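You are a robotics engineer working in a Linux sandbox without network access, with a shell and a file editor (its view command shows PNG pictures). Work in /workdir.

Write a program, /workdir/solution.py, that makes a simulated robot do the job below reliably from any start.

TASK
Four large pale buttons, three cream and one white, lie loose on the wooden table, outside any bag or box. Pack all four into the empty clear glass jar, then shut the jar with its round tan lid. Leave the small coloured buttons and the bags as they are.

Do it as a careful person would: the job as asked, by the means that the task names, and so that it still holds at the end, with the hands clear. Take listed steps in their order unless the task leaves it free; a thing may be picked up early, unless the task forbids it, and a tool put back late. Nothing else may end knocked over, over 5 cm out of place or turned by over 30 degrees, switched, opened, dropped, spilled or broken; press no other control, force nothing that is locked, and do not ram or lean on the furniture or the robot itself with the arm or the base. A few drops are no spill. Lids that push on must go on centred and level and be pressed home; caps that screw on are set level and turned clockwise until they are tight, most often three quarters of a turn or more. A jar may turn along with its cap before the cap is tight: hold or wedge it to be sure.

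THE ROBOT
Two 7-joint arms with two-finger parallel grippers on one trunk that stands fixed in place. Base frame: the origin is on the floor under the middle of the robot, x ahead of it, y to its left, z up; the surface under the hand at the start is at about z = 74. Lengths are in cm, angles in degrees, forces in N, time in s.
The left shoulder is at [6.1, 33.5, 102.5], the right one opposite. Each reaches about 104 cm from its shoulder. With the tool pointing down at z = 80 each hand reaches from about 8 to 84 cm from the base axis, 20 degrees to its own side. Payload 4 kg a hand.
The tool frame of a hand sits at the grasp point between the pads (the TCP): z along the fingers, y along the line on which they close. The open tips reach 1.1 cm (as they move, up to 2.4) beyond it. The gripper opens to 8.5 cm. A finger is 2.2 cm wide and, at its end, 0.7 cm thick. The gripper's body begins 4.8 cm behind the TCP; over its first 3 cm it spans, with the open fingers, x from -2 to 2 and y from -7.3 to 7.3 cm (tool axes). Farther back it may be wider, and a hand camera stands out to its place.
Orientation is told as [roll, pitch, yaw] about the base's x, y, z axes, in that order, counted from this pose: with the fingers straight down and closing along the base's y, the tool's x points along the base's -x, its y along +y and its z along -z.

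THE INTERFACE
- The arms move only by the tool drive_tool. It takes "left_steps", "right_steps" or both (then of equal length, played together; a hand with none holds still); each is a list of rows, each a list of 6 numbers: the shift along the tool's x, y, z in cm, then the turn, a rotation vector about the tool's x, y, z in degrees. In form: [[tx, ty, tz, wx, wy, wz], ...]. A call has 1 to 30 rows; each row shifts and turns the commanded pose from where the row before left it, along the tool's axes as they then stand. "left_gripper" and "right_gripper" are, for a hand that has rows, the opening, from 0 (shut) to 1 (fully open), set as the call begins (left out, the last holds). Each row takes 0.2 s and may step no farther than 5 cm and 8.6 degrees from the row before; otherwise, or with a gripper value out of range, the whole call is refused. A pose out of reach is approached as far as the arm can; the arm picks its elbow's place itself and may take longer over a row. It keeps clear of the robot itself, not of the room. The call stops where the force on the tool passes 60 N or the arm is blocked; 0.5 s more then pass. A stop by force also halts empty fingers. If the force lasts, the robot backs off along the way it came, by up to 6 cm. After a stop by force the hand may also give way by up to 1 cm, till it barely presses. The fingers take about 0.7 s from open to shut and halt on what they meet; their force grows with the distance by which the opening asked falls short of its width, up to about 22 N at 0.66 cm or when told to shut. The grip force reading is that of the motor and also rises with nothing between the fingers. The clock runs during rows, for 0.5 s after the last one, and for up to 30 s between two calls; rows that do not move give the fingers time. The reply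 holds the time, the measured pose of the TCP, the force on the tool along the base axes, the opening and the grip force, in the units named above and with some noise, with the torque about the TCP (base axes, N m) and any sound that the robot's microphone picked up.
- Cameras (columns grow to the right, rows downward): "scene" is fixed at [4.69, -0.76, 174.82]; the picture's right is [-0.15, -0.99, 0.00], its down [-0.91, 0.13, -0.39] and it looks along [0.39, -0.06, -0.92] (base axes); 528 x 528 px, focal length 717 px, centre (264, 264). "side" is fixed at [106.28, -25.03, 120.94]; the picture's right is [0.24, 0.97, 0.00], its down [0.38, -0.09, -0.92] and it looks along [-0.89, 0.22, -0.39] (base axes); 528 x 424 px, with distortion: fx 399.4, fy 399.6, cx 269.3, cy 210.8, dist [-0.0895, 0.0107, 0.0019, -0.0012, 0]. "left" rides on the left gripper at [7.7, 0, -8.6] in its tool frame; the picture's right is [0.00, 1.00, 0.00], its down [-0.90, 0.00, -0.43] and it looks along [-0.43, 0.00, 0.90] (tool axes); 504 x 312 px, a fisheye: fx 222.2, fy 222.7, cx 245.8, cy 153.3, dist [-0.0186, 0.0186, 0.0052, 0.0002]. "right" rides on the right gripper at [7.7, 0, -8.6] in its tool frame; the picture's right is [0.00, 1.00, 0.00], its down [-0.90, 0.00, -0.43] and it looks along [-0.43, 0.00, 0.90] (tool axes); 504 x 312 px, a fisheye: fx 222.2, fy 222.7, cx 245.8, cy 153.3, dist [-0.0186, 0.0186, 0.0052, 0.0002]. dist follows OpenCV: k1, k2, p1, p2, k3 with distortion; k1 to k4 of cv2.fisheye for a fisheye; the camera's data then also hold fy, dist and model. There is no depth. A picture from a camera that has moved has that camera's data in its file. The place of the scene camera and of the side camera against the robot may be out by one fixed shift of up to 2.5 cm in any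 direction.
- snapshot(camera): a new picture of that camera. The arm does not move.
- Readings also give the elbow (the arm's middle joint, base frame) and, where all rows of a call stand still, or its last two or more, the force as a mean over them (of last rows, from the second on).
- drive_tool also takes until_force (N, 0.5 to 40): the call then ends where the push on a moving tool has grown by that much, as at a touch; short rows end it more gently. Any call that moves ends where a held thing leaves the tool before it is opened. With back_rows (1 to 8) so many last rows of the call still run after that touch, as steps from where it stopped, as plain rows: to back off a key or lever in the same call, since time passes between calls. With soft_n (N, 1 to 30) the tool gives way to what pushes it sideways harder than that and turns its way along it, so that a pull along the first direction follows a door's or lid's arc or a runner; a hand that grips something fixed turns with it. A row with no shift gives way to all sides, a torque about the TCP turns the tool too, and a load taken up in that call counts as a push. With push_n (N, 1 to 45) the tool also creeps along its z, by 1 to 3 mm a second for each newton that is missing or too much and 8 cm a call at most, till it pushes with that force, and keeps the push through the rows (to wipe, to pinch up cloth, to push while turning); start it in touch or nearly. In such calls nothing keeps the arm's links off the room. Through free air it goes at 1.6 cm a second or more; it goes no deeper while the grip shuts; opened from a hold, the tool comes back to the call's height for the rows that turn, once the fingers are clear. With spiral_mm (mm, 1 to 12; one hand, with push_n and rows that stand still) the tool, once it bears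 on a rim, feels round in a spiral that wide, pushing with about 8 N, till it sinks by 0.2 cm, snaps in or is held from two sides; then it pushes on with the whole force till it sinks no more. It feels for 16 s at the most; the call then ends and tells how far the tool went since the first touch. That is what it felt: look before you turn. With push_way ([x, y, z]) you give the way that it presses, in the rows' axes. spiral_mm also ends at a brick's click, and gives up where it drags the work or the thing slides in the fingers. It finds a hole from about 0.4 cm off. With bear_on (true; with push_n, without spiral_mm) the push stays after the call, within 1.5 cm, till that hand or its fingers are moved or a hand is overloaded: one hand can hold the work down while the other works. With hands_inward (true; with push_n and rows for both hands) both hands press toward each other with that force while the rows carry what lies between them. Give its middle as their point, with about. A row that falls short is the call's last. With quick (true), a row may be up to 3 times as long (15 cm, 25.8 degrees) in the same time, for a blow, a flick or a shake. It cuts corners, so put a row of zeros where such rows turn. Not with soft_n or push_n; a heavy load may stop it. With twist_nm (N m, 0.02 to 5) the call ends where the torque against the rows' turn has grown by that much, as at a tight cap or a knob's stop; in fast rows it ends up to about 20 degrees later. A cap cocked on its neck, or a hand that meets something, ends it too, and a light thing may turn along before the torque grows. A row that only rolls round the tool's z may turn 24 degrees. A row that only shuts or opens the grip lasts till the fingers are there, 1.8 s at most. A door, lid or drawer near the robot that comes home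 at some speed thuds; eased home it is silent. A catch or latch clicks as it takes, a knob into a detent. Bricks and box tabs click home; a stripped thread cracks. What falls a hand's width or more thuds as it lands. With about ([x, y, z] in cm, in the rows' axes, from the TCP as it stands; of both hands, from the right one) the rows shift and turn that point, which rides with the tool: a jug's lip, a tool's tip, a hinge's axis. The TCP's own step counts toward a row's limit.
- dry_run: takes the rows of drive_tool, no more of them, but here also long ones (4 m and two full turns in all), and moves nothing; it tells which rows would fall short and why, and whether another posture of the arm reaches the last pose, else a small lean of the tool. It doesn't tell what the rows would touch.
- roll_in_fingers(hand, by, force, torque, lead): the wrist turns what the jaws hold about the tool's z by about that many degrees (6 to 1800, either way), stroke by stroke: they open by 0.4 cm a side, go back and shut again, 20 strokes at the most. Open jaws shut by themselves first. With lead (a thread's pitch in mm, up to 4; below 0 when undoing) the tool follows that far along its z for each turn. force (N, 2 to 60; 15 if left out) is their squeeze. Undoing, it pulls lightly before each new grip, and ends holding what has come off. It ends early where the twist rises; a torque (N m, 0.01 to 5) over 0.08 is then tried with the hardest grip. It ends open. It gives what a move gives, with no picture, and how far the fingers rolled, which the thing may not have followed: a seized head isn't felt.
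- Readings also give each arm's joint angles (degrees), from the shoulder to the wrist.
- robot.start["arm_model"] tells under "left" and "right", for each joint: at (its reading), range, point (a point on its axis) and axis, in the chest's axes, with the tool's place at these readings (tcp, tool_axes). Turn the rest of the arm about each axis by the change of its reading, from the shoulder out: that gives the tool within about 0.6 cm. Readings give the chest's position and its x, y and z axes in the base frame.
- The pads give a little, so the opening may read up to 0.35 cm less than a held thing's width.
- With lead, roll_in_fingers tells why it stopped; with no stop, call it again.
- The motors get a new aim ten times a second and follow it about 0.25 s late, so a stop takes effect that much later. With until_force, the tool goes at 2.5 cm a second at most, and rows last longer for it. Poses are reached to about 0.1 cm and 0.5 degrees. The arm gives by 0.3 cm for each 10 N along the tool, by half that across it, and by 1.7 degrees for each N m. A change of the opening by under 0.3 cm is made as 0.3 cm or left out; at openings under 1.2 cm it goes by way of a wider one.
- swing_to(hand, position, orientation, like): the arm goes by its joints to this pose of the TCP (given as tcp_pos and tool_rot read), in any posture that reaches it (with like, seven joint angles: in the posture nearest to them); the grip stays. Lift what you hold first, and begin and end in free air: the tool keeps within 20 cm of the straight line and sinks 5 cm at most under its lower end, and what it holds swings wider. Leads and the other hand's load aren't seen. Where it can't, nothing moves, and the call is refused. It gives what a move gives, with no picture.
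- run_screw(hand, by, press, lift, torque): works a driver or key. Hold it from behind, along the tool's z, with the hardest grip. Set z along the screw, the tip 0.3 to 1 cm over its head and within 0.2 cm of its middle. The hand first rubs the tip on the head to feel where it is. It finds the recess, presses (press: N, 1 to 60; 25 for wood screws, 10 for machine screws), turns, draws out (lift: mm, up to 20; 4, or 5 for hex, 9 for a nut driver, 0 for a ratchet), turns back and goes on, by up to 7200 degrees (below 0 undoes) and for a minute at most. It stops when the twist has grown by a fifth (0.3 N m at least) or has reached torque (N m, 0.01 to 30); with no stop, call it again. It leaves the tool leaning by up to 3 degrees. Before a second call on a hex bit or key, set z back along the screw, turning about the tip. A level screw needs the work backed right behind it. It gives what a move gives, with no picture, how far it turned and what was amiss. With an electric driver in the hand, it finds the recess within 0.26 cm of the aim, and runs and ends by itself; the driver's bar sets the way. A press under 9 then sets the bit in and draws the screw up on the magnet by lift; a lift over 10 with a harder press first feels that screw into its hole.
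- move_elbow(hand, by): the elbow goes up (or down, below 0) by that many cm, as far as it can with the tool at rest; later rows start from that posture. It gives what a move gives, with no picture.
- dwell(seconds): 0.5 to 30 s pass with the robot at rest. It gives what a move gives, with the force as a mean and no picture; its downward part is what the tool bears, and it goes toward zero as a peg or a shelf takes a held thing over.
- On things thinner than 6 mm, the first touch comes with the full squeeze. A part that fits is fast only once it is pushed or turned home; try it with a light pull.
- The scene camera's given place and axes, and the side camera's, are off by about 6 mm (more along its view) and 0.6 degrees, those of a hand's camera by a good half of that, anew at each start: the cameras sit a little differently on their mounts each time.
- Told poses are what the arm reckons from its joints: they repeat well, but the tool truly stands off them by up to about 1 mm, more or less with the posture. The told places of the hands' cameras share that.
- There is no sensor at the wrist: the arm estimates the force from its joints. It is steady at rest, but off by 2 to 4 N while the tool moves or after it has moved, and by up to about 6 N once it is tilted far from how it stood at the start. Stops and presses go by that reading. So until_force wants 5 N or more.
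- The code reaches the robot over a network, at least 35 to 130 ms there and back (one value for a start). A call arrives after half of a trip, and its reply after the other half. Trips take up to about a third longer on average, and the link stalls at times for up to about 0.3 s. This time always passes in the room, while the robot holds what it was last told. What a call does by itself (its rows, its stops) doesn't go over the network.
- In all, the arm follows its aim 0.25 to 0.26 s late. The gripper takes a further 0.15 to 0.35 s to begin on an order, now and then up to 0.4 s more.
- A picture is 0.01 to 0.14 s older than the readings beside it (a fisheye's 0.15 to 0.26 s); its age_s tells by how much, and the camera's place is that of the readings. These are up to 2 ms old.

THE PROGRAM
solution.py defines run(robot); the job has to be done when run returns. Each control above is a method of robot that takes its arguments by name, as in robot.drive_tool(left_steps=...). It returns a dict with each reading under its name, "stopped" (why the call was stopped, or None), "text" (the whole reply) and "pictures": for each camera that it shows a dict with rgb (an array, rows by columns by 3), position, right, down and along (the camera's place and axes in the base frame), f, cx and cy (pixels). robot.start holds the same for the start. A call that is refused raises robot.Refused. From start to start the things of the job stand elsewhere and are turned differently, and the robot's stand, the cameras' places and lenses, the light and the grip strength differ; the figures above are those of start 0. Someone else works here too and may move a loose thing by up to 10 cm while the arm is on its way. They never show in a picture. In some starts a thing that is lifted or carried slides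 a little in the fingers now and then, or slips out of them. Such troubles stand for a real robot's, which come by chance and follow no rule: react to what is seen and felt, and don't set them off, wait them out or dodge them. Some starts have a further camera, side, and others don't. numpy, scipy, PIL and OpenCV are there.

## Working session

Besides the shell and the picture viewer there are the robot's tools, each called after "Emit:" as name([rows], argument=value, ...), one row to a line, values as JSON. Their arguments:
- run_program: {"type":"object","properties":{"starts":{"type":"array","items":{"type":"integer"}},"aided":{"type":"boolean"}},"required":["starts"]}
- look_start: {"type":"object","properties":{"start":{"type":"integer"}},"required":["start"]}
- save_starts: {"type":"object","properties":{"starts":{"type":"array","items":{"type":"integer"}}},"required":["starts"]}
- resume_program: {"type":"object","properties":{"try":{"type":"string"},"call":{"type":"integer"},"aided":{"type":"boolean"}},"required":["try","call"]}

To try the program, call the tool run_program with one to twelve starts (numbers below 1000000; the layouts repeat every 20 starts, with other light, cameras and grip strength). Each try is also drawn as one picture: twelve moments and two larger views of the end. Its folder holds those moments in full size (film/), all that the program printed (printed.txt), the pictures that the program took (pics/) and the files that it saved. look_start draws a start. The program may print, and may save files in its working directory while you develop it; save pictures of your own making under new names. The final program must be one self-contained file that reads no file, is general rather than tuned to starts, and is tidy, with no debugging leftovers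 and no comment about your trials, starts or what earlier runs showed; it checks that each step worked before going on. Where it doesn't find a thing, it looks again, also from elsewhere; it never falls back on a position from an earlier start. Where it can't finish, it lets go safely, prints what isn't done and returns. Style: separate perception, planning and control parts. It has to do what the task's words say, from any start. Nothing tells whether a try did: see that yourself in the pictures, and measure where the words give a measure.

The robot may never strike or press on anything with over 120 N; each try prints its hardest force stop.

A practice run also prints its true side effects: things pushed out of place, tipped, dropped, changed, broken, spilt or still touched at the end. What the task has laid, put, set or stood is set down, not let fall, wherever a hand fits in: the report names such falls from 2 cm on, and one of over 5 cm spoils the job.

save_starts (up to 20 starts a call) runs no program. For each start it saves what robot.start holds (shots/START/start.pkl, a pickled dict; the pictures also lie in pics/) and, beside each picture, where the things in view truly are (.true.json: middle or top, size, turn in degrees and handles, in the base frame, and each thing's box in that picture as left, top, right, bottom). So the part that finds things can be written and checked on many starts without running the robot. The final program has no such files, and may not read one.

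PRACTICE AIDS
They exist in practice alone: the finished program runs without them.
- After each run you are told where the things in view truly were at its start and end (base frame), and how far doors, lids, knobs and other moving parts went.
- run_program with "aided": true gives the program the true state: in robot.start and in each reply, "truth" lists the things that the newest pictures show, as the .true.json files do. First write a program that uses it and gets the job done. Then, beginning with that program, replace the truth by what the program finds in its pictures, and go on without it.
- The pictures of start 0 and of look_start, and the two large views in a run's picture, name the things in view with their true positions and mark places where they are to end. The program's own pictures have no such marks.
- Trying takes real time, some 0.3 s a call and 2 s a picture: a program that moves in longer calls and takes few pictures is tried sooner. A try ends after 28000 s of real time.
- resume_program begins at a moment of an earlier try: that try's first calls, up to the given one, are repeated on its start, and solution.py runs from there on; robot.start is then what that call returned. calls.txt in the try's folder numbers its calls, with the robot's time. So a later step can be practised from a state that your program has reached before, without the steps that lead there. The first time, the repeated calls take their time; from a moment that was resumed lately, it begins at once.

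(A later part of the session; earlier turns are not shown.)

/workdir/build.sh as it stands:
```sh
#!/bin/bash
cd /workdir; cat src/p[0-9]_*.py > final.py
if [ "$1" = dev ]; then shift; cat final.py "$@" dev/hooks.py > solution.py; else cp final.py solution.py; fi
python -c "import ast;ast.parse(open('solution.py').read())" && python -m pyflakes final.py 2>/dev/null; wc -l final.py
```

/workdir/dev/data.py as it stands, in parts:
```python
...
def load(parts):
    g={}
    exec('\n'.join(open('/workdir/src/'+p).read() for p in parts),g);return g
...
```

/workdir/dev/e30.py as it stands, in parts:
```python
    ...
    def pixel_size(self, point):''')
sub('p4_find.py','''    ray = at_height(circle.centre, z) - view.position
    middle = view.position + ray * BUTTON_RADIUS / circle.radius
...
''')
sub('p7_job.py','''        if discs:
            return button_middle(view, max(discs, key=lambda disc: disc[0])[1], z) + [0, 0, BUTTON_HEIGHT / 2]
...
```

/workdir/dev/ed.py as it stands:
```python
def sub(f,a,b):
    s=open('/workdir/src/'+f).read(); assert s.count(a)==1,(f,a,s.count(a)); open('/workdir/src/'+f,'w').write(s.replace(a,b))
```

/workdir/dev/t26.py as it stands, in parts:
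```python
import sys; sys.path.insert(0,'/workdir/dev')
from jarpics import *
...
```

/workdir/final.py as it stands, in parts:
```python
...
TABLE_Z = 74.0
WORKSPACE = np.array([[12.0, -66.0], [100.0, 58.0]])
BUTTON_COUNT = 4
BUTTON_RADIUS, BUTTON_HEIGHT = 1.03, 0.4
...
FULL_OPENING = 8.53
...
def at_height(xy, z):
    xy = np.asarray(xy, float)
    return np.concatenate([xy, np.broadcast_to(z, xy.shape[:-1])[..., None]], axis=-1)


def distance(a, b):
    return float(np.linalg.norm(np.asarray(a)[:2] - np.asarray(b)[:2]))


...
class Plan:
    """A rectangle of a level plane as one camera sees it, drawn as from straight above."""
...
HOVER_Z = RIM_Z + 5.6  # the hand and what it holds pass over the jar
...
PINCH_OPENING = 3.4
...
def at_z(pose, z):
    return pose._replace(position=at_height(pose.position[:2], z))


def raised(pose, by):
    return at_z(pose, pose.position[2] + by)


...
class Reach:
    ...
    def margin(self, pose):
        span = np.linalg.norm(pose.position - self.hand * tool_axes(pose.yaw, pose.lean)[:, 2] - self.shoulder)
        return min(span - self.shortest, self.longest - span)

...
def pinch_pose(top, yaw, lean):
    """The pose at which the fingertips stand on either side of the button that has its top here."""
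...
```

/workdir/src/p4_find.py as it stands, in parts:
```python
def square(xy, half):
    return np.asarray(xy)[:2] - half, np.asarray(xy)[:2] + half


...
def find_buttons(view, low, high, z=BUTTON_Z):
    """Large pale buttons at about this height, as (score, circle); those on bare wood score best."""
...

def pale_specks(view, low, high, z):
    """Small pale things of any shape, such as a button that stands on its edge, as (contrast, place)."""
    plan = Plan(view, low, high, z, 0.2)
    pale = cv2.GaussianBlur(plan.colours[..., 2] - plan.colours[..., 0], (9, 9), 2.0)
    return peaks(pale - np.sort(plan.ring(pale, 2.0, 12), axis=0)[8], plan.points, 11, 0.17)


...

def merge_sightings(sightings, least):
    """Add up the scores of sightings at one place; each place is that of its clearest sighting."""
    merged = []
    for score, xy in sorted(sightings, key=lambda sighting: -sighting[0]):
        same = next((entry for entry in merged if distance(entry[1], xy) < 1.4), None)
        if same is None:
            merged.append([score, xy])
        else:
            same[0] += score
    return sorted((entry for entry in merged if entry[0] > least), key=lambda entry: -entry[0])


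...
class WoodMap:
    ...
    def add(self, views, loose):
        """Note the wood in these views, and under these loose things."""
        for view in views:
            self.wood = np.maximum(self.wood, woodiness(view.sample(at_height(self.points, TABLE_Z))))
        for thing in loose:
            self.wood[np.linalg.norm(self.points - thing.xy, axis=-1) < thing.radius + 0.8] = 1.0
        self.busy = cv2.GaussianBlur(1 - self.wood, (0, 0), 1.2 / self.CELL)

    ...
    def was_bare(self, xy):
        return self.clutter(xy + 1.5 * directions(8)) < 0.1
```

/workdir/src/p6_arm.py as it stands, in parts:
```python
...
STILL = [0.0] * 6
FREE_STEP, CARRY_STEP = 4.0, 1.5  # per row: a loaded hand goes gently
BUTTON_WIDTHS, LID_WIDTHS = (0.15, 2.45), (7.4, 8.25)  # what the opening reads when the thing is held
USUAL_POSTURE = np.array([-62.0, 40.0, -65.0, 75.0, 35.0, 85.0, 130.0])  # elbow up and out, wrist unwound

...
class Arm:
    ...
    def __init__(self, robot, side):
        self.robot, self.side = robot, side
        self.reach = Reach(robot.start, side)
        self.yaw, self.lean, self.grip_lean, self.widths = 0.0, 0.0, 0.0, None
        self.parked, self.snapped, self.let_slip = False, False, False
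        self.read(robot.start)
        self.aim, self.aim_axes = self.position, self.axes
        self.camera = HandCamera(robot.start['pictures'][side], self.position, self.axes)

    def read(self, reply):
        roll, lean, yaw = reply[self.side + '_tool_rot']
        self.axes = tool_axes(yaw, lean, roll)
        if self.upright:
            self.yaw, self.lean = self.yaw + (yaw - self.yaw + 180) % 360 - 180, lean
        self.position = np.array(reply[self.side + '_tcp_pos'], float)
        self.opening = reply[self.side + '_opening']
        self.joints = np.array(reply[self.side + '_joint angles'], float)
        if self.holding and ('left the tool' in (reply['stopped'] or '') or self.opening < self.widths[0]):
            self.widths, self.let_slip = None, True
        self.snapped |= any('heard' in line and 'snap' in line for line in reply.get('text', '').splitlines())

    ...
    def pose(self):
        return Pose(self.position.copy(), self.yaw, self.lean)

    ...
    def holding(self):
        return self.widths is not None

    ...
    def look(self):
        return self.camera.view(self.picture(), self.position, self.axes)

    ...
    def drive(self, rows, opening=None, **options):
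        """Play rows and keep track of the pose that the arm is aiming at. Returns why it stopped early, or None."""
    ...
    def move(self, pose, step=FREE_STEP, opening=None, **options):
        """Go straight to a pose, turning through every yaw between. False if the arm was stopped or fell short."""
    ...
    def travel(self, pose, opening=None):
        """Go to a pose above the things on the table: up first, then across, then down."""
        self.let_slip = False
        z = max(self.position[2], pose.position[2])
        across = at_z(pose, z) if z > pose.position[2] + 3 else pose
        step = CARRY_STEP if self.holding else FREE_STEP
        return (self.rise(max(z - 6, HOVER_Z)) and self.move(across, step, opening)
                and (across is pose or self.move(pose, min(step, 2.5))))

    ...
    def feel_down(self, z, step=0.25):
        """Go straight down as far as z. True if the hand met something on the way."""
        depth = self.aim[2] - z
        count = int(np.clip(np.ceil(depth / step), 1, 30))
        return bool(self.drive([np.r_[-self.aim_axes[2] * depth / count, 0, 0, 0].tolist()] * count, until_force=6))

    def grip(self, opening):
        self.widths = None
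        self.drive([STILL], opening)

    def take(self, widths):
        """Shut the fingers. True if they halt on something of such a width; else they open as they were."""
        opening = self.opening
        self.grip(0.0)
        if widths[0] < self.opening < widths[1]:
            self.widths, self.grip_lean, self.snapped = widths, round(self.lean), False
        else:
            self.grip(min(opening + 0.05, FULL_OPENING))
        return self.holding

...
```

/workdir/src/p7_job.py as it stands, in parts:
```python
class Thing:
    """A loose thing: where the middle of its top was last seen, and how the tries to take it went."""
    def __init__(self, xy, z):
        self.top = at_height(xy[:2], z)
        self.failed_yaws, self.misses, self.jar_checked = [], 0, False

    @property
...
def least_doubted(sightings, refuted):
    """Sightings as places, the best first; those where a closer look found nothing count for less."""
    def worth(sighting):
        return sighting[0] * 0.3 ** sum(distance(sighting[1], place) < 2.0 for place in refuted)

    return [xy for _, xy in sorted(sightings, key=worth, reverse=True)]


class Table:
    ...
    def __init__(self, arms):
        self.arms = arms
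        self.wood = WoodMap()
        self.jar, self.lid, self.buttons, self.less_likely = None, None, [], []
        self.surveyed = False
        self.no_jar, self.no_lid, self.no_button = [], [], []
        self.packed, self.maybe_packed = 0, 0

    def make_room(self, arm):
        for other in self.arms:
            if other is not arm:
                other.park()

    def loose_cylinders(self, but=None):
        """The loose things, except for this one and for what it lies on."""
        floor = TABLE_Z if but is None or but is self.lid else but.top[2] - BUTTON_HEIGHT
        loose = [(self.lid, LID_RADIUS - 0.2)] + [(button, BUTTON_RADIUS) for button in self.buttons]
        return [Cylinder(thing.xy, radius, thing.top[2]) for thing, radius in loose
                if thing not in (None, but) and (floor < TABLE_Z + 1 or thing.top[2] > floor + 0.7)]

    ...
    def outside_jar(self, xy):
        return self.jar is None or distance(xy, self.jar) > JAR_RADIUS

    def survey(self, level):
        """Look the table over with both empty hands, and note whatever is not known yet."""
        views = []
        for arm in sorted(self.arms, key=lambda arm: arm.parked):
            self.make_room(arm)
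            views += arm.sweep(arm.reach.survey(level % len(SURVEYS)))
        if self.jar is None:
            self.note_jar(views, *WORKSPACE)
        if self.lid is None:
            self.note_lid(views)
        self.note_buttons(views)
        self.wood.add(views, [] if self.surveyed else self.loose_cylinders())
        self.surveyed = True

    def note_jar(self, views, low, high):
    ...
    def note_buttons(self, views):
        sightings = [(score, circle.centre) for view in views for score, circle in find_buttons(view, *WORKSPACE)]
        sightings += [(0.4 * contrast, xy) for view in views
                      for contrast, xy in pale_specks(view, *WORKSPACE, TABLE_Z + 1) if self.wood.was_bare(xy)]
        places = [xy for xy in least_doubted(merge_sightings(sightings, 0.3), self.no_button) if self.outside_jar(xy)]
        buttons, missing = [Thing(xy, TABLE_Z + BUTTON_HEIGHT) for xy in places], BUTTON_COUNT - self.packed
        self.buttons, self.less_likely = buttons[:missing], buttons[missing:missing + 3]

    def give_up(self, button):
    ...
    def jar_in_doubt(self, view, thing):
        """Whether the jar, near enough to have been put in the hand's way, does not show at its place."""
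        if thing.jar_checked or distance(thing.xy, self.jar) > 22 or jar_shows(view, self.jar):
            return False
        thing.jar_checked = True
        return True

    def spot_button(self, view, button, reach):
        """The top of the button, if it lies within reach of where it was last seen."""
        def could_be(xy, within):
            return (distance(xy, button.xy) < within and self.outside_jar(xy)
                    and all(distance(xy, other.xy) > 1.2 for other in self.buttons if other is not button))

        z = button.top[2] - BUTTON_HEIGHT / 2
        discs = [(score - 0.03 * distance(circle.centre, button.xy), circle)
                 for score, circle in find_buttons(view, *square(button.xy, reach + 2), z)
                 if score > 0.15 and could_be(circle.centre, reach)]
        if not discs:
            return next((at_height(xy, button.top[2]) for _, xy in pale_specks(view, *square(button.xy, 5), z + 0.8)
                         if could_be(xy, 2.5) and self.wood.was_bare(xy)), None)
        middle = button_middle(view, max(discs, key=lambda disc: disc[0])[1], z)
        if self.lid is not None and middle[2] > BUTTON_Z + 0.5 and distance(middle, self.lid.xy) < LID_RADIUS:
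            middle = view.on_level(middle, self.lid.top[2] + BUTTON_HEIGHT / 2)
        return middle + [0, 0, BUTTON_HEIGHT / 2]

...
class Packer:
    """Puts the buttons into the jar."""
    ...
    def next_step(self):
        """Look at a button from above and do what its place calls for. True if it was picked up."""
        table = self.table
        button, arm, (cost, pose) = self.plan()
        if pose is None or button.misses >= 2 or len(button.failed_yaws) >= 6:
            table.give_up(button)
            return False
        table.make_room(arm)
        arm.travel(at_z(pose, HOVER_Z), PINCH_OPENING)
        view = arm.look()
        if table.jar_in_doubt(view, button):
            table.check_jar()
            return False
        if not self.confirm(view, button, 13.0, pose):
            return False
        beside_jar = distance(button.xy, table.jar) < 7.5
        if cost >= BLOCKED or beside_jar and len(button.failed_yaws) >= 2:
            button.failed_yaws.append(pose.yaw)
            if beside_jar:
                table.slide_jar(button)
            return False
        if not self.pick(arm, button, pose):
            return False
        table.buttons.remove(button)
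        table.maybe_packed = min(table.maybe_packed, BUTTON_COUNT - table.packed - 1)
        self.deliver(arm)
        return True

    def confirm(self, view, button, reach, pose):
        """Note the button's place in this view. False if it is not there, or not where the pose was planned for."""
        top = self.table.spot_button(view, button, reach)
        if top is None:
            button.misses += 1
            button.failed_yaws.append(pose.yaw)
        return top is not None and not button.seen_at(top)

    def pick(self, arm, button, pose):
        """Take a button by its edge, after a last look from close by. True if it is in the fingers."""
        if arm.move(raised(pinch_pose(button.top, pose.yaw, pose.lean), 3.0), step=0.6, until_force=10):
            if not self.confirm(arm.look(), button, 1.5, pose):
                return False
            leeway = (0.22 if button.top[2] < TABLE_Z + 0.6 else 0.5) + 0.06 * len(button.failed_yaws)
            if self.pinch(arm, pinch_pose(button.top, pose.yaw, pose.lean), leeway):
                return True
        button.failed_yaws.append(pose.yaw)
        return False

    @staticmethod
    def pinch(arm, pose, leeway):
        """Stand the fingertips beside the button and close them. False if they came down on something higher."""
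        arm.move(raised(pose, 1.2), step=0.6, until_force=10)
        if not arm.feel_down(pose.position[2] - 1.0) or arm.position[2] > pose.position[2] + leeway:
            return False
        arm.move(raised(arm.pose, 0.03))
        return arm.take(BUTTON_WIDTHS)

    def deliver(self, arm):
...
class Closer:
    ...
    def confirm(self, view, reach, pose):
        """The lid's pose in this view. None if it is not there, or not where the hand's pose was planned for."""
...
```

```bash
cd /workdir && cat > dev/e31.py <<'E'
import sys; sys.path.insert(0,'/workdir/dev')
from ed import sub
sub('p4_find.py','''def pale_specks(view, low, high, z):
    """Small pale things of any shape, such as a button that stands on its edge, as (contrast, place)."""
    plan = Plan(view, low, high, z, 0.2)
''','''def pale_specks(view, low, high, least=0.17):
    """Small pale things of any shape, such as a button that stands on its edge, as (contrast, place)."""
    plan = Plan(view, low, high, TABLE_Z + BUTTON_RADIUS, 0.2)
''')
sub('p4_find.py','plan.points, 11, 0.17)','plan.points, 11, least)')
sub('p4_find.py','''def merge_sightings(''','''def near_any(xy, places, within):
    return any(distance(xy, place) < within for place in places)


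def merge_sightings(''')
sub('p6_arm.py','''BUTTON_WIDTHS, LID_WIDTHS = (0.15, 2.45), (7.4, 8.25)  # what the opening reads when the thing is held
''','''FLAT_WIDTHS, EDGEWISE_WIDTHS, LID_WIDTHS = (1.7, 2.45), (0.15, 2.45), (7.4, 8.25)  # the opening when a thing is held
''')
sub('p6_arm.py','''self.opening < self.widths[0]):
            self.widths, self.let_slip = None, True''','''self.opening < self.narrowest):
            self.narrowest, self.let_slip = None, True''')
sub('p6_arm.py','self.yaw, self.lean, self.grip_lean, self.widths = 0.0, 0.0, 0.0, None','self.yaw, self.lean, self.grip_lean, self.narrowest = 0.0, 0.0, 0.0, None')
sub('p6_arm.py','return self.widths is not None','return self.narrowest is not None')
sub('p6_arm.py','''        self.widths = None
        self.drive([STILL], opening)''','''        self.narrowest = None
        self.drive([STILL], opening)''')
sub('p6_arm.py','''            self.widths, self.grip_lean, self.snapped = widths, round(self.lean), False
''','''            self.narrowest = widths[0] if widths is LID_WIDTHS else EDGEWISE_WIDTHS[0]
            self.grip_lean, self.snapped = round(self.lean), False
''')
sub('p6_arm.py','''        across = at_z(pose, z) if z > pose.position[2] + 3 else pose
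''','''        above = (at_z(pose, height) for height in np.arange(z, pose.position[2] + 3, -3.0))
        across = next((high for high in above if self.reach.margin(high) > 2.0), pose)
''')
sub('p6_arm.py','''    def grip(self, opening):''','''    def clear_surface(self, gap):
        """Lift the fingertips by just this much from what they touch."""
        z = self.position[2] + gap
        self.move(at_z(self.pose, z))
        for _ in range(3):
            if abs(z - self.position[2]) > 0.04:
                self.drive([np.r_[self.aim_axes[2] * (z - self.position[2]) / 2, 0, 0, 0].tolist(), STILL])

    def grip(self, opening):''')

sub('p7_job.py','''        self.failed_yaws, self.misses, self.jar_checked = [], 0, False
''','''        self.failed_yaws, self.misses, self.jar_checked, self.flat = [], 0, False, True
''')
sub('p7_job.py','''        self.packed, self.maybe_packed = 0, 0
''','''        self.marks, self.lookalikes = [], []  # pale spots and discs that the first survey passed over
        self.picks, self.packed, self.maybe_packed = 0, 0, 0
''')
sub('p7_job.py','''        self.note_buttons(views)
        self.wood.add(views, [] if self.surveyed else self.loose_cylinders())
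        self.surveyed = True
''','''        self.note_buttons(views)
        self.wood.add(views, [] if self.surveyed else self.loose_cylinders())
        self.surveyed = True
''')
sub('p7_job.py','''        sightings = [(score, circle.centre) for view in views for score, circle in find_buttons(view, *WORKSPACE)]
        sightings += [(0.4 * contrast, xy) for view in views
                      for contrast, xy in pale_specks(view, *WORKSPACE, TABLE_Z + 1) if self.wood.was_bare(xy)]
        places = [xy for xy in least_doubted(merge_sightings(sightings, 0.3), self.no_button) if self.outside_jar(xy)]
        buttons, missing = [Thing(xy, TABLE_Z + BUTTON_HEIGHT) for xy in places], BUTTON_COUNT - self.packed
        self.buttons, self.less_likely = buttons[:missing], buttons[missing:missing + 3]
''','''        discs = [(score, circle.centre) for view in views for score, circle in find_buttons(view, *WORKSPACE)]
        specks = [(0.4 * contrast, xy) for view in views for contrast, xy in pale_specks(view, *WORKSPACE)
                  if self.is_new(xy)]
        places = least_doubted(merge_sightings(discs + specks, 0.3), self.no_button)
        buttons = [Thing(xy, TABLE_Z + BUTTON_HEIGHT) for xy in places if self.could_be_button(xy)]
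        missing = BUTTON_COUNT - self.packed
        self.buttons, self.less_likely = buttons[:missing], buttons[missing:missing + 3]
        if not self.surveyed:
            chosen = [button.xy for button in self.buttons]
            self.lookalikes = [xy for _, xy in discs if not near_any(xy, chosen, 2.0)]
            self.marks = [xy for view in views for _, xy in pale_specks(view, *WORKSPACE, 0.13)
                          if not near_any(xy, chosen, 3.0)]

    def is_new(self, xy):
        """Whether something pale at this place has come there since the first survey."""
        return self.wood.was_bare(xy) and not near_any(xy, self.marks, 1.5)

    def could_be_button(self, xy):
        """Once every button has been in hand, what has lain in its place from the first is something else."""
        return self.outside_jar(xy) and not (self.picks >= BUTTON_COUNT and near_any(xy, self.lookalikes, 1.4))
''')
sub('p7_job.py','''        """The top of the button, if it lies within reach of where it was last seen."""
        def could_be(xy, within):
            return (distance(xy, button.xy) < within and self.outside_jar(xy)
                    and all(distance(xy, other.xy) > 1.2 for other in self.buttons if other is not button))
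''','''        """The top of the button, if it is within reach of where it was last seen. Notes whether it lies flat."""
        def could_be(xy, within):
            others = [other.xy for other in self.buttons if other is not button]
            return distance(xy, button.xy) < within and self.could_be_button(xy) and not near_any(xy, others, 1.2)
''')
sub('p7_job.py','''        if not discs:
            return next((at_height(xy, button.top[2]) for _, xy in pale_specks(view, *square(button.xy, 5), z + 0.8)
                         if could_be(xy, 2.5) and self.wood.was_bare(xy)), None)
''','''        button.flat = bool(discs)
        if not discs:
            return next((at_height(xy, button.top[2]) for _, xy in pale_specks(view, *square(button.xy, 5))
                         if could_be(xy, 2.5) and self.is_new(xy)), None)
''')
sub('p7_job.py','''        table.make_room(arm)
        arm.travel(at_z(pose, HOVER_Z), PINCH_OPENING)
        view = arm.look()
        if table.jar_in_doubt(view, button):
''','''        view = table.hover(arm, pose, PINCH_OPENING, button)
        if view is None:
            return False
        if table.jar_in_doubt(view, button):
''')
sub('p7_job.py','''        table.make_room(arm)
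        arm.travel(at_z(pose, HOVER_Z), FULL_OPENING)
        view = arm.look()
        if self.confirm(view, 12.0, pose) is None:
''','''        view = table.hover(arm, pose, FULL_OPENING, lid)
        if view is None or self.confirm(view, 12.0, pose) is None:
''')
sub('p7_job.py','''    def loose_cylinders(self, but=None):''','''    def hover(self, arm, pose, opening, thing):
        """The view from above the pose at which this thing is to be taken; None if the arm does not get there."""
        self.make_room(arm)
        if arm.travel(at_z(pose, HOVER_Z), opening):
            return arm.look()
        thing.failed_yaws.append(pose.yaw)
        return None

    def loose_cylinders(self, but=None):''')
sub('p7_job.py','''        table.buttons.remove(button)
        table.maybe_packed = min(''','''        table.buttons.remove(button)
        table.picks += 1
        table.maybe_packed = min(''')
sub('p7_job.py','''            leeway = (0.22 if button.top[2] < TABLE_Z + 0.6 else 0.5) + 0.06 * len(button.failed_yaws)
            if self.pinch(arm, pinch_pose(button.top, pose.yaw, pose.lean), leeway):
                return True
''','''            if self.pinch(arm, button, pinch_pose(button.top, pose.yaw, pose.lean)):
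                return True
            button.misses += not button.flat
''')
sub('p7_job.py','''    def pinch(arm, pose, leeway):
        """Stand the fingertips beside the button and close them. False if they came down on something higher."""
        arm.move(raised(pose, 1.2), step=0.6, until_force=10)
        if not arm.feel_down(pose.position[2] - 1.0) or arm.position[2] > pose.position[2] + leeway:
            return False
        arm.move(raised(arm.pose, 0.03))
        return arm.take(BUTTON_WIDTHS)
''','''    def pinch(arm, button, pose):
        """Feel for the ground beside the button, and close the fingers just clear of it, so as to gather no film."""
        leeway = (0.22 if button.top[2] < TABLE_Z + 0.6 else 0.5) + 0.06 * len(button.failed_yaws)
        arm.move(raised(pose, 1.2), step=0.6, until_force=10)
        if not arm.feel_down(pose.position[2] - 1.0) or arm.position[2] > pose.position[2] + leeway:
            return False
        arm.clear_surface(0.15 if button.flat else 0.2)
        return arm.take(FLAT_WIDTHS if button.flat else EDGEWISE_WIDTHS)
''')
E
python dev/e31.py; cat > dev/three.py <<'E'

# ---- development only: three are packed already
_prun = Packer.run
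def _scen(self):
    t = self.table; t.packed = 3; t.buttons = t.buttons[:1]; t.less_likely = []
    _prun(self)
Packer.run = _scen
E
./build.sh dev dev/three.py; grep -n "^ *9[89] \|^ *10[01] " runs/018_start29/calls.txt | cut -c1-100; head -3 runs/018_start29/calls.txt | cut -c1-200
```

```text
1414 final.py
98:98 165.4 s drive_tool
99:99 165.5 s snapshot
100:100 169.7 s drive_tool
101:101 173.3 s drive_tool
1 2.9 s drive_tool
2 7.9 s swing_to
3 10.5 s drive_tool
```

Emit:
resume_program(try="018_start29", call=100, aided=true)

```text
start 29: the program ran to its end; ended at 285 s after 73 calls; force stops 0; side effects: none; picture: runs/020_start29/film.png
truly, at the start (base frame, cm): large button middle [58.9, -4.2, 74.2], turned 92.0 degrees; glass storage jar middle [47.4, 3.9, 80.6], turned -71.0 degrees; large button middle [51.3, -11.7, 74.2], turned 43.0 degrees; large button middle [40.8, 34.2, 74.2], turned -71.0 degrees; large button middle [30.2, 36.8, 74.2], turned 20.0 degrees; lid middle [40.0, -13.0, 75.0], turned 90.0 degrees
truly, at the end (base frame, cm): large button middle [46.6, 6.5, 74.6], turned -143.0 degrees; glass storage jar middle [47.4, 3.9, 80.6], turned -71.0 degrees; large button middle [47.4, 3.9, 74.6], turned 58.0 degrees; large button middle [48.9, 6.1, 74.6], turned -83.0 degrees; large button middle [47.6, 4.7, 75.0], turned -45.0 degrees; sack of offcuts middle [66.0, 62.8, 85.4], turned 90.0 degrees
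The buttons are in the jar and its lid is pressed home.
```

```bash
cd /workdir && python dev/sum.py 020; awk '/> Packer.pinch/,/< Packer.pinch/' runs/020_start29/trace.txt | cut -c1-130; python - <<'E'
import pickle
log=pickle.load(open('runs/020_start29/log.pkl','rb'))
print([[t['centre'] for t in e['truth'] if t['name']=='zip bag'] for e in log[8:12]])
E
```

```text
020_start29 | 21:jar_shows=False | n 2 | a 13.19
    > Packer.pinch left Thing[66.75  1.23 74.4 ] Pose[66.75  1.23 76.29 21.96  0.  ]
      #29 drive l t218 [66.68, 1.17, 77.54] [0.1, 0.1, 22.0] F[-2.3, -0.8, 0.9] op3.35 j7 116  
      #30 drive l t221 [66.83, 1.07, 76.32] [-0.4, -0.1, 22.0] F[-0.9, -1.6, 0.6] op3.35 j7 116 the force on the tool changed by a
      #31 drive l t222 [66.74, 1.14, 76.43] [0.4, -0.1, 22.0] F[0.2, -1.1, 0.4] op3.35 j7 116  
      #32 drive l t223 [66.74, 1.14, 76.46] [0.4, -0.1, 22.0] F[1.3, -1.0, 0.8] op2.04 j7 116  
    < Packer.pinch True
[[[72.0, 6.7, 74.7], [71.5, -0.5, 74.3]], [[71.5, -0.5, 74.3], [72.0, 6.7, 74.7], [78.0, -6.2, 74.2]], [[71.5, -0.5, 74.3], [72.0, 6.7, 74.7], [78.0, -6.2, 74.2]], [[72.0, 6.7, 74.7], [71.4, -0.1, 74.3]]]
```

```bash
cd /workdir && cat > dev/e32.py <<'E'
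import sys; sys.path.insert(0,'/workdir/dev')
from ed import sub
sub('p6_arm.py','''FLAT_WIDTHS, EDGEWISE_WIDTHS, LID_WIDTHS = (1.7, 2.45), (0.15, 2.45), (7.4, 8.25)  # the opening when a thing is held
''','''BUTTON_WIDTHS, LID_WIDTHS = (0.15, 2.45), (7.4, 8.25)  # what the opening reads when the thing is held
''')
sub('p6_arm.py','''self.opening < self.narrowest):
            self.narrowest, self.let_slip = None, True''','''self.opening < self.widths[0]):
            self.widths, self.let_slip = None, True''')
sub('p6_arm.py','self.yaw, self.lean, self.grip_lean, self.narrowest = 0.0, 0.0, 0.0, None','self.yaw, self.lean, self.grip_lean, self.widths = 0.0, 0.0, 0.0, None')
sub('p6_arm.py','return self.narrowest is not None','return self.widths is not None')
sub('p6_arm.py','''        self.narrowest = None
        self.drive([STILL], opening)''','''        self.widths = None
        self.drive([STILL], opening)''')
sub('p6_arm.py','''            self.narrowest = widths[0] if widths is LID_WIDTHS else EDGEWISE_WIDTHS[0]
            self.grip_lean, self.snapped = round(self.lean), False
''','''            self.widths, self.grip_lean, self.snapped = widths, round(self.lean), False
''')
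sub('p7_job.py','''        arm.clear_surface(0.15 if button.flat else 0.2)
        return arm.take(FLAT_WIDTHS if button.flat else EDGEWISE_WIDTHS)
''','''        arm.clear_surface(0.15)
        if arm.take(BUTTON_WIDTHS) and button.flat and arm.opening < 1.6 * BUTTON_RADIUS:
            arm.grip(PINCH_OPENING)  # the button has tipped up, so something may be caught with it
        return arm.holding
''')
E
python dev/e32.py; ./build.sh dev
```

```text
1415 final.py
```

Emit:
run_program(starts=[20,24,26,27,30,31,32,33,34,36,38,39], aided=true)

```text
start 20: the program ran to its end; ended at 209 s after 124 calls; force stops 0; side effects: none; picture: runs/021_start20/film.png
truly, at the start (base frame, cm): large button middle [58.7, -20.2, 74.2], turned 89.0 degrees; glass storage jar middle [24.8, 4.7, 80.6], turned 65.0 degrees; large button middle [27.1, -3.9, 74.2], turned -175.0 degrees; large button middle [48.0, 8.8, 74.2], turned -97.0 degrees; large button middle [39.1, -3.9, 74.2], turned -152.0 degrees; lid middle [40.0, -23.0, 75.0], turned 90.0 degrees; bag of safety pins middle [60.6, 10.6, 74.7], turned 90.0 degrees; bag of white labels middle [62.9, 11.3, 75.1], turned 90.0 degrees
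truly, at the end (base frame, cm): large button middle [25.2, 6.6, 74.6], turned -107.0 degrees; glass storage jar middle [24.7, 4.6, 80.6], turned 65.0 degrees; large button middle [25.4, 7.1, 75.0], turned -144.0 degrees; large button middle [26.2, 4.8, 74.6], turned -79.0 degrees; large button middle [24.4, 3.6, 74.6], turned -156.0 degrees; sack of offcuts middle [66.0, 52.8, 85.4], turned 90.0 degrees; button middle [29.8, 68.7, 74.9], turned 164.0 degrees; large button middle [30.9, 71.3, 75.3], turned 136.0 degrees; large button middle [31.6, 70.6, 74.6], turned 163.0 degrees; large button middle [31.3, 71.1, 75.0], turned 123.0 degrees; button middle [33.1, 72.0, 74.9], turned 93.0 degrees; large button middle [28.6, 70.6, 75.0], turned 143.0 degrees; large button middle [28.5, 70.4, 74.6], turned 130.0 degrees; large button middle [31.4, 73.9, 75.3], turned 134.0 degrees; large button middle [31.3, 73.6, 74.6], turned 163.0 degrees; button middle [33.1, 74.6, 74.6], turned 163.0 degrees
The buttons are in the jar and its lid is pressed home.

start 24: the program ran to its end; ended at 219 s after 132 calls; force stops 0; side effects: none; picture: runs/021_start24/film.png
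truly, at the start (base frame, cm): large button middle [57.1, -10.4, 74.2], turned 147.0 degrees; glass storage jar middle [41.5, 12.9, 80.6], turned -136.0 degrees; large button middle [27.1, 2.8, 74.2], turned -27.0 degrees; large button middle [50.1, 4.0, 74.2], turned -2.0 degrees; large button middle [34.5, 28.6, 74.2], turned 96.0 degrees; lid middle [40.0, -23.0, 75.0], turned 90.0 degrees; bag of safety pins middle [60.6, 10.6, 74.7], turned 90.0 degrees; bag of white labels middle [62.9, 11.3, 75.1], turned 90.0 degrees; bag of black cord ends middle [66.5, 2.1, 74.7], turned 90.0 degrees; zip bag middle [71.5, -10.5, 74.3]
truly, at the end (base frame, cm): large button middle [41.3, 11.1, 74.6], turned 131.0 degrees; glass storage jar middle [41.5, 12.9, 80.6], turned -136.0 degrees; large button middle [41.4, 14.2, 74.6], turned 17.0 degrees; large button middle [41.9, 12.8, 75.0], turned -2.0 degrees; large button middle [43.9, 12.4, 74.6], turned 131.0 degrees; sack of offcuts middle [66.0, 52.8, 85.4], turned 90.0 degrees; large button middle [30.9, 71.3, 75.3], turned 136.0 degrees; large button middle [31.3, 71.1, 75.0], turned 123.0 degrees; button middle [33.1, 72.0, 74.9], turned 93.0 degrees; large button middle [28.6, 70.6, 75.0], turned 143.0 degrees; large button middle [31.4, 73.9, 75.3], turned 134.0 degrees; lid middle [41.5, 12.9, 87.4], turned 89.0 degrees; button middle [33.1, 74.6, 74.6], turned 163.0 degrees; button middle [29.1, 72.5, 74.6], turned 176.0 degrees; large button middle [29.1, 73.5, 74.9], turned 161.0 degrees; large button middle [29.3, 74.9, 75.3], turned 133.0 degrees
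The buttons are in the jar and its lid is pressed home.

start 26: the program ran to its end; ended at 275 s after 161 calls; force stops 0; side effects: none; picture: runs/021_start26/film.png
truly, at the start (base frame, cm): large button middle [70.3, -21.0, 74.2], turned 63.0 degrees; glass storage jar middle [32.6, 9.3, 80.6], turned -28.0 degrees; large button middle [54.4, -21.7, 74.2], turned 0.0 degrees; large button middle [32.9, 35.9, 74.2], turned -43.0 degrees; large button middle [51.7, 25.2, 74.2], turned -81.0 degrees; lid middle [45.0, -18.0, 75.0], turned 90.0 degrees
truly, at the end (base frame, cm): large button middle [33.0, 7.4, 74.8], turned 23.0 degrees; glass storage jar middle [32.6, 9.3, 80.6], turned -28.0 degrees; large button middle [34.4, 11.3, 74.6], turned -7.0 degrees; large button middle [32.2, 10.7, 74.6], turned -56.0 degrees; large button middle [32.9, 9.2, 74.8], turned -76.0 degrees; sack of offcuts middle [71.0, 57.8, 85.4], turned 90.0 degrees; large button middle [35.9, 76.3, 75.3], turned 136.0 degrees; large button middle [33.6, 75.6, 75.0], turned 143.0 degrees; button middle [38.1, 77.0, 74.9], turned 93.0 degrees; large button middle [36.4, 78.9, 75.3], turned 134.0 degrees; large button middle [34.1, 78.5, 74.9], turned 161.0 degrees
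A button slipped out of the fingers.
The buttons are in the jar and its lid is pressed home.

start 27: the program ran to its end; ended at 241 s after 142 calls; force stops 0; side effects: none; picture: runs/021_start27/film.png
truly, at the start (base frame, cm): large button middle [63.7, -28.1, 74.2], turned 106.0 degrees; glass storage jar middle [29.9, 3.8, 80.6], turned -77.0 degrees; large button middle [36.3, 12.8, 74.2], turned -79.0 degrees; large button middle [32.0, 24.4, 74.2], turned 116.0 degrees; large button middle [55.7, 40.5, 74.2], turned 12.0 degrees; lid middle [45.0, -18.0, 75.0], turned 90.0 degrees; bag of safety pins middle [65.6, 15.5, 74.7], turned 90.0 degrees
truly, at the end (base frame, cm): large button middle [29.9, 2.1, 74.8], turned 31.0 degrees; glass storage jar middle [29.9, 3.8, 80.6], turned -77.0 degrees; large button middle [30.0, 3.9, 74.6], turned 112.0 degrees; large button middle [28.3, 1.4, 75.5], turned -50.0 degrees; large button middle [28.4, 5.6, 74.6], turned -88.0 degrees; sack of offcuts middle [71.0, 57.8, 85.4], turned 90.0 degrees; large button middle [36.0, 76.3, 75.3], turned 136.0 degrees; large button middle [33.6, 75.5, 75.0], turned 143.0 degrees; large button middle [36.4, 78.9, 75.3], turned 134.0 degrees; large button middle [30.8, 77.0, 74.6], turned 157.0 degrees; large button middle [32.1, 78.5, 75.3], turned 153.0 degrees
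The buttons are in the jar and its lid is pressed home.

start 30: the program ran to its end; ended at 218 s after 129 calls; force stops 0; side effects: none; picture: runs/021_start30/film.png
truly, at the start (base frame, cm): large button middle [65.5, -19.8, 74.2], turned -114.0 degrees; glass storage jar middle [27.2, -22.1, 80.6], turned 57.0 degrees; large button middle [42.9, -15.6, 74.2], turned -127.0 degrees; large button middle [27.7, 1.9, 74.2], turned 48.0 degrees; large button middle [37.4, 13.6, 74.2], turned 134.0 degrees; lid middle [40.0, -23.0, 75.0], turned 90.0 degrees; bag of safety pins middle [60.6, 10.6, 74.7], turned 90.0 degrees; bag of white labels middle [62.9, 11.3, 75.1], turned 90.0 degrees; bag of black cord ends middle [66.5, 2.1, 74.7], turned 90.0 degrees; bag of brass rings middle [69.3, 8.7, 74.8], turned 90.0 degrees; bag of trouser hooks middle [70.4, 5.6, 75.0], turned 90.0 degrees; bag of slate buttons middle [69.2, 13.8, 75.0], turned 90.0 degrees; bag of olive buttons middle [68.2, 17.2, 74.7], turned 90.0 degrees; bag of black buttons middle [69.5, -2.7, 74.4], turned 90.0 degrees; zip bag middle [72.0, -3.3, 74.7]; bag of steel rings middle [74.3, 10.5, 74.9], turned 90.0 degrees
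truly, at the end (base frame, cm): large button middle [27.4, -21.8, 75.0], turned -122.0 degrees; glass storage jar middle [27.2, -22.1, 80.6], turned 57.0 degrees; large button middle [27.1, -21.9, 74.6], turned -130.0 degrees; large button middle [26.6, -19.6, 74.6], turned -24.0 degrees; large button middle [26.2, -24.5, 74.6], turned 131.0 degrees; sack of offcuts middle [66.0, 52.8, 85.4], turned 90.0 degrees; lid middle [27.2, -22.1, 87.4], turned 91.0 degrees; large button middle [30.9, 71.3, 75.3], turned 136.0 degrees; large button middle [31.6, 70.6, 74.6], turned 163.0 degrees; large button middle [31.3, 71.1, 75.0], turned 123.0 degrees; button middle [33.1, 72.0, 74.9], turned 93.0 degrees; large button middle [28.6, 70.6, 75.0], turned 143.0 degrees; large button middle [28.5, 70.4, 74.6], turned 130.0 degrees; large button middle [31.4, 73.9, 75.3], turned 134.0 degrees; large button middle [31.3, 73.6, 74.6], turned 163.0 degrees; button middle [33.1, 74.6, 74.6], turned 163.0 degrees
The buttons are in the jar and its lid is pressed home.

start 31: the program ran to its end; ended at 214 s after 130 calls; force stops 0; side effects: none; picture: runs/021_start31/film.png
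truly, at the start (base frame, cm): large button middle [59.9, -21.0, 74.2], turned 137.0 degrees; glass storage jar middle [35.3, 8.1, 80.6], turned -130.0 degrees; large button middle [33.5, -8.4, 74.2], turned -172.0 degrees; large button middle [47.4, -5.9, 74.2], turned 72.0 degrees; large button middle [27.0, 15.5, 74.2], turned -43.0 degrees; lid middle [45.0, -23.0, 75.0], turned 90.0 degrees; bag of safety pins middle [65.6, 10.5, 74.7], turned 90.0 degrees
truly, at the end (base frame, cm): large button middle [35.4, 8.7, 75.0], turned 161.0 degrees; glass storage jar middle [35.3, 8.1, 80.6], turned -130.0 degrees; large button middle [35.4, 8.3, 74.6], turned -165.0 degrees; large button middle [33.9, 6.6, 74.6], turned -14.0 degrees; large button middle [33.8, 7.2, 75.0], turned -39.0 degrees; sack of offcuts middle [71.0, 52.8, 85.4], turned 90.0 degrees; large button middle [36.0, 71.3, 75.3], turned 136.0 degrees; large button middle [36.3, 71.1, 75.0], turned 123.0 degrees; button middle [38.1, 72.0, 74.9], turned 93.0 degrees; large button middle [33.6, 70.5, 75.0], turned 143.0 degrees; large button middle [36.4, 73.9, 75.3], turned 134.0 degrees; large button middle [34.1, 73.5, 74.9], turned 161.0 degrees; button middle [38.1, 74.6, 74.6], turned 163.0 degrees; large button middle [30.8, 72.0, 74.6], turned 157.0 degrees; large button middle [34.4, 74.8, 75.3], turned 133.0 degrees; sorting tray middle [34.0, 74.5, 75.2], turned 90.0 degrees
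The buttons are in the jar and its lid is pressed home.

start 32: the program ran to its end; ended at 1628 s after 900 calls; force stops 0; side effects: none; picture: runs/021_start32/film.png
truly, at the start (base frame, cm): large button middle [64.7, -12.0, 74.2], turned -85.0 degrees; glass storage jar middle [41.7, -11.6, 80.6], turned -67.0 degrees; large button middle [44.4, -32.8, 74.2], turned 132.0 degrees; large button middle [48.7, -1.7, 74.2], turned -120.0 degrees; large button middle [36.9, 34.5, 74.2], turned -151.0 degrees; lid middle [45.0, -23.0, 75.0], turned 90.0 degrees
truly, at the end (base frame, cm): large button middle [54.0, -11.7, 74.2], turned 46.0 degrees; glass storage jar middle [41.9, -11.9, 80.6], turned -70.0 degrees; large button middle [43.8, -32.8, 74.2], turned 142.0 degrees; large button middle [48.6, -5.3, 74.2], turned -141.0 degrees; large button middle [38.6, 23.1, 74.2], turned 5.0 degrees; sack of offcuts middle [71.0, 52.8, 85.4], turned 90.0 degrees; lid middle [45.0, -23.0, 75.0], turned 90.0 degrees
A button slipped out of the fingers.
A button slipped out of the fingers.
A button slipped out of the fingers.
A button slipped out of the fingers.
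A button slipped out of the fingers.
A button slipped out of the fingers.
A button slipped out of the fingers.
A button slipped out of the fingers.
Not done: only 0 of the 4 buttons are in the jar, and it is left open.

start 33: the program ran to its end; ended at 243 s after 145 calls; force stops 0; side effects: none; picture: runs/021_start33/film.png
truly, at the start (base frame, cm): large button middle [53.8, -19.4, 74.2], turned 153.0 degrees; glass storage jar middle [28.8, -20.8, 80.6], turned -144.0 degrees; large button middle [27.5, 13.4, 74.2], turned 8.0 degrees; large button middle [42.2, 2.9, 74.2], turned 147.0 degrees; large button middle [40.3, 30.6, 74.2], turned -67.0 degrees; lid middle [40.0, -18.0, 75.0], turned 90.0 degrees
truly, at the end (base frame, cm): large button middle [29.2, -20.4, 74.6], turned 112.0 degrees; glass storage jar middle [28.8, -20.8, 80.6], turned -144.0 degrees; large button middle [29.1, -20.4, 75.8], turned 59.0 degrees; large button middle [26.6, -19.3, 74.6], turned 87.0 degrees; large button middle [29.0, -22.2, 74.8], turned -101.0 degrees; sack of offcuts middle [66.0, 57.8, 85.4], turned 90.0 degrees; lid middle [28.8, -20.8, 87.4], turned 90.0 degrees
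The buttons are in the jar and its lid is pressed home.

start 34: the program ran to its end; ended at 225 s after 129 calls; force stops 0; side effects: none; picture: runs/021_start34/film.png
truly, at the start (base frame, cm): large button middle [75.3, -26.5, 74.2], turned -120.0 degrees; glass storage jar middle [61.9, 4.7, 80.6], turned 67.0 degrees; large button middle [51.8, 9.3, 74.2], turned -174.0 degrees; large button middle [40.2, 16.3, 74.2], turned 94.0 degrees; large button middle [40.0, 31.0, 74.2], turned -126.0 degrees; lid middle [55.0, -23.0, 75.0], turned 90.0 degrees
truly, at the end (base frame, cm): large button middle [59.8, 4.1, 74.8], turned -7.0 degrees; glass storage jar middle [61.9, 4.6, 80.6], turned 67.0 degrees; large button middle [60.2, 2.6, 74.6], turned -158.0 degrees; large button middle [60.8, 6.9, 74.6], turned 120.0 degrees; large button middle [62.5, 5.7, 74.6], turned -129.0 degrees; large button middle [46.0, 71.3, 75.3], turned 136.0 degrees; button middle [48.1, 72.0, 74.9], turned 93.0 degrees; large button middle [46.4, 73.9, 75.3], turned 134.0 degrees; sorting tray middle [44.0, 74.5, 75.2], turned 90.0 degrees; button middle [48.1, 74.6, 74.6], turned 163.0 degrees; button middle [48.1, 76.6, 74.6], turned 162.0 degrees; large button middle [47.9, 78.0, 75.0], turned 128.0 degrees
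A button slipped out of the fingers.
The buttons are in the jar and its lid is pressed home.

start 36: the program ran to its end; ended at 266 s after 151 calls; force stops 0; side effects: none; picture: runs/021_start36/film.png
truly, at the start (base frame, cm): large button middle [66.4, -30.2, 74.2], turned -147.0 degrees; glass storage jar middle [38.0, 1.1, 80.6], turned 125.0 degrees; large button middle [52.7, -19.8, 74.2], turned 77.0 degrees; large button middle [41.7, 15.7, 74.2], turned -117.0 degrees; large button middle [48.3, 33.1, 74.2], turned -154.0 degrees; lid middle [40.0, -23.0, 75.0], turned 90.0 degrees
truly, at the end (base frame, cm): large button middle [39.9, 1.5, 74.8], turned -144.0 degrees; glass storage jar middle [38.1, 1.2, 80.6], turned 125.0 degrees; large button middle [38.0, 3.8, 74.6], turned -54.0 degrees; large button middle [37.9, 1.3, 74.6], turned -126.0 degrees; large button middle [36.5, 1.9, 74.9], turned -149.0 degrees; sack of offcuts middle [66.0, 52.8, 85.4], turned 90.0 degrees; button middle [29.8, 68.7, 74.9], turned 164.0 degrees; large button middle [30.9, 71.3, 75.3], turned 136.0 degrees; large button middle [31.6, 70.6, 74.6], turned 163.0 degrees; large button middle [31.3, 71.1, 75.0], turned 123.0 degrees; button middle [33.1, 72.0, 74.9], turned 93.0 degrees; large button middle [28.6, 70.6, 75.0], turned 143.0 degrees; large button middle [28.5, 70.4, 74.6], turned 130.0 degrees; large button middle [31.4, 73.9, 75.3], turned 134.0 degrees; large button middle [31.3, 73.6, 74.6], turned 163.0 degrees; button middle [33.1, 74.6, 74.6], turned 163.0 degrees
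A button slipped out of the fingers.
The buttons are in the jar and its lid is pressed home.

start 38: the program ran to its end; ended at 217 s after 133 calls; force stops 0; side effects: none; picture: runs/021_start38/film.png
truly, at the start (base frame, cm): large button middle [61.6, -15.7, 74.2], turned -100.0 degrees; glass storage jar middle [39.8, -7.5, 80.6], turned 158.0 degrees; large button middle [54.5, -15.1, 74.2], turned 146.0 degrees; large button middle [45.4, 26.6, 74.2], turned -93.0 degrees; large button middle [55.9, 7.3, 74.2], turned -37.0 degrees; lid middle [45.0, -23.0, 75.0], turned 90.0 degrees
truly, at the end (base frame, cm): large button middle [39.7, -7.1, 75.0], turned -107.0 degrees; glass storage jar middle [39.8, -7.5, 80.6], turned 158.0 degrees; large button middle [39.5, -7.4, 74.6], turned 157.0 degrees; large button middle [41.2, -8.6, 74.6], turned 129.0 degrees; large button middle [39.6, -6.9, 75.3], turned -37.0 degrees; sack of offcuts middle [71.0, 52.8, 85.4], turned 90.0 degrees; sorting tray middle [34.0, 74.5, 75.2], turned 90.0 degrees
The buttons are in the jar and its lid is pressed home.

start 39: the program ran to its end; ended at 259 s after 154 calls; force stops 0; side effects: none; picture: runs/021_start39/film.png
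truly, at the start (base frame, cm): large button middle [62.4, -25.0, 74.2], turned 27.0 degrees; glass storage jar middle [41.1, 0.9, 80.6], turned 132.0 degrees; large button middle [55.0, -15.3, 74.2], turned 100.0 degrees; large button middle [57.9, 27.7, 74.2], turned 41.0 degrees; large button middle [36.0, 29.4, 74.2], turned 129.0 degrees; lid middle [45.0, -18.0, 75.0], turned 90.0 degrees; bag of safety pins middle [65.6, 15.6, 74.7], turned 90.0 degrees
truly, at the end (base frame, cm): large button middle [40.8, 1.1, 75.0], turned 16.0 degrees; glass storage jar middle [41.0, 0.9, 80.6], turned 132.0 degrees; large button middle [40.6, -1.0, 74.6], turned -125.0 degrees; large button middle [39.6, 2.3, 74.6], turned -160.0 degrees; large button middle [42.2, 0.7, 74.6], turned -30.0 degrees; sack of offcuts middle [71.0, 57.8, 85.4], turned 90.0 degrees; large button middle [35.9, 76.3, 75.3], turned 136.0 degrees; large button middle [36.4, 78.9, 75.3], turned 134.0 degrees; large button middle [34.1, 78.5, 74.9], turned 161.0 degrees; large button middle [32.1, 78.5, 75.3], turned 153.0 degrees
The buttons are in the jar and its lid is pressed home.
```

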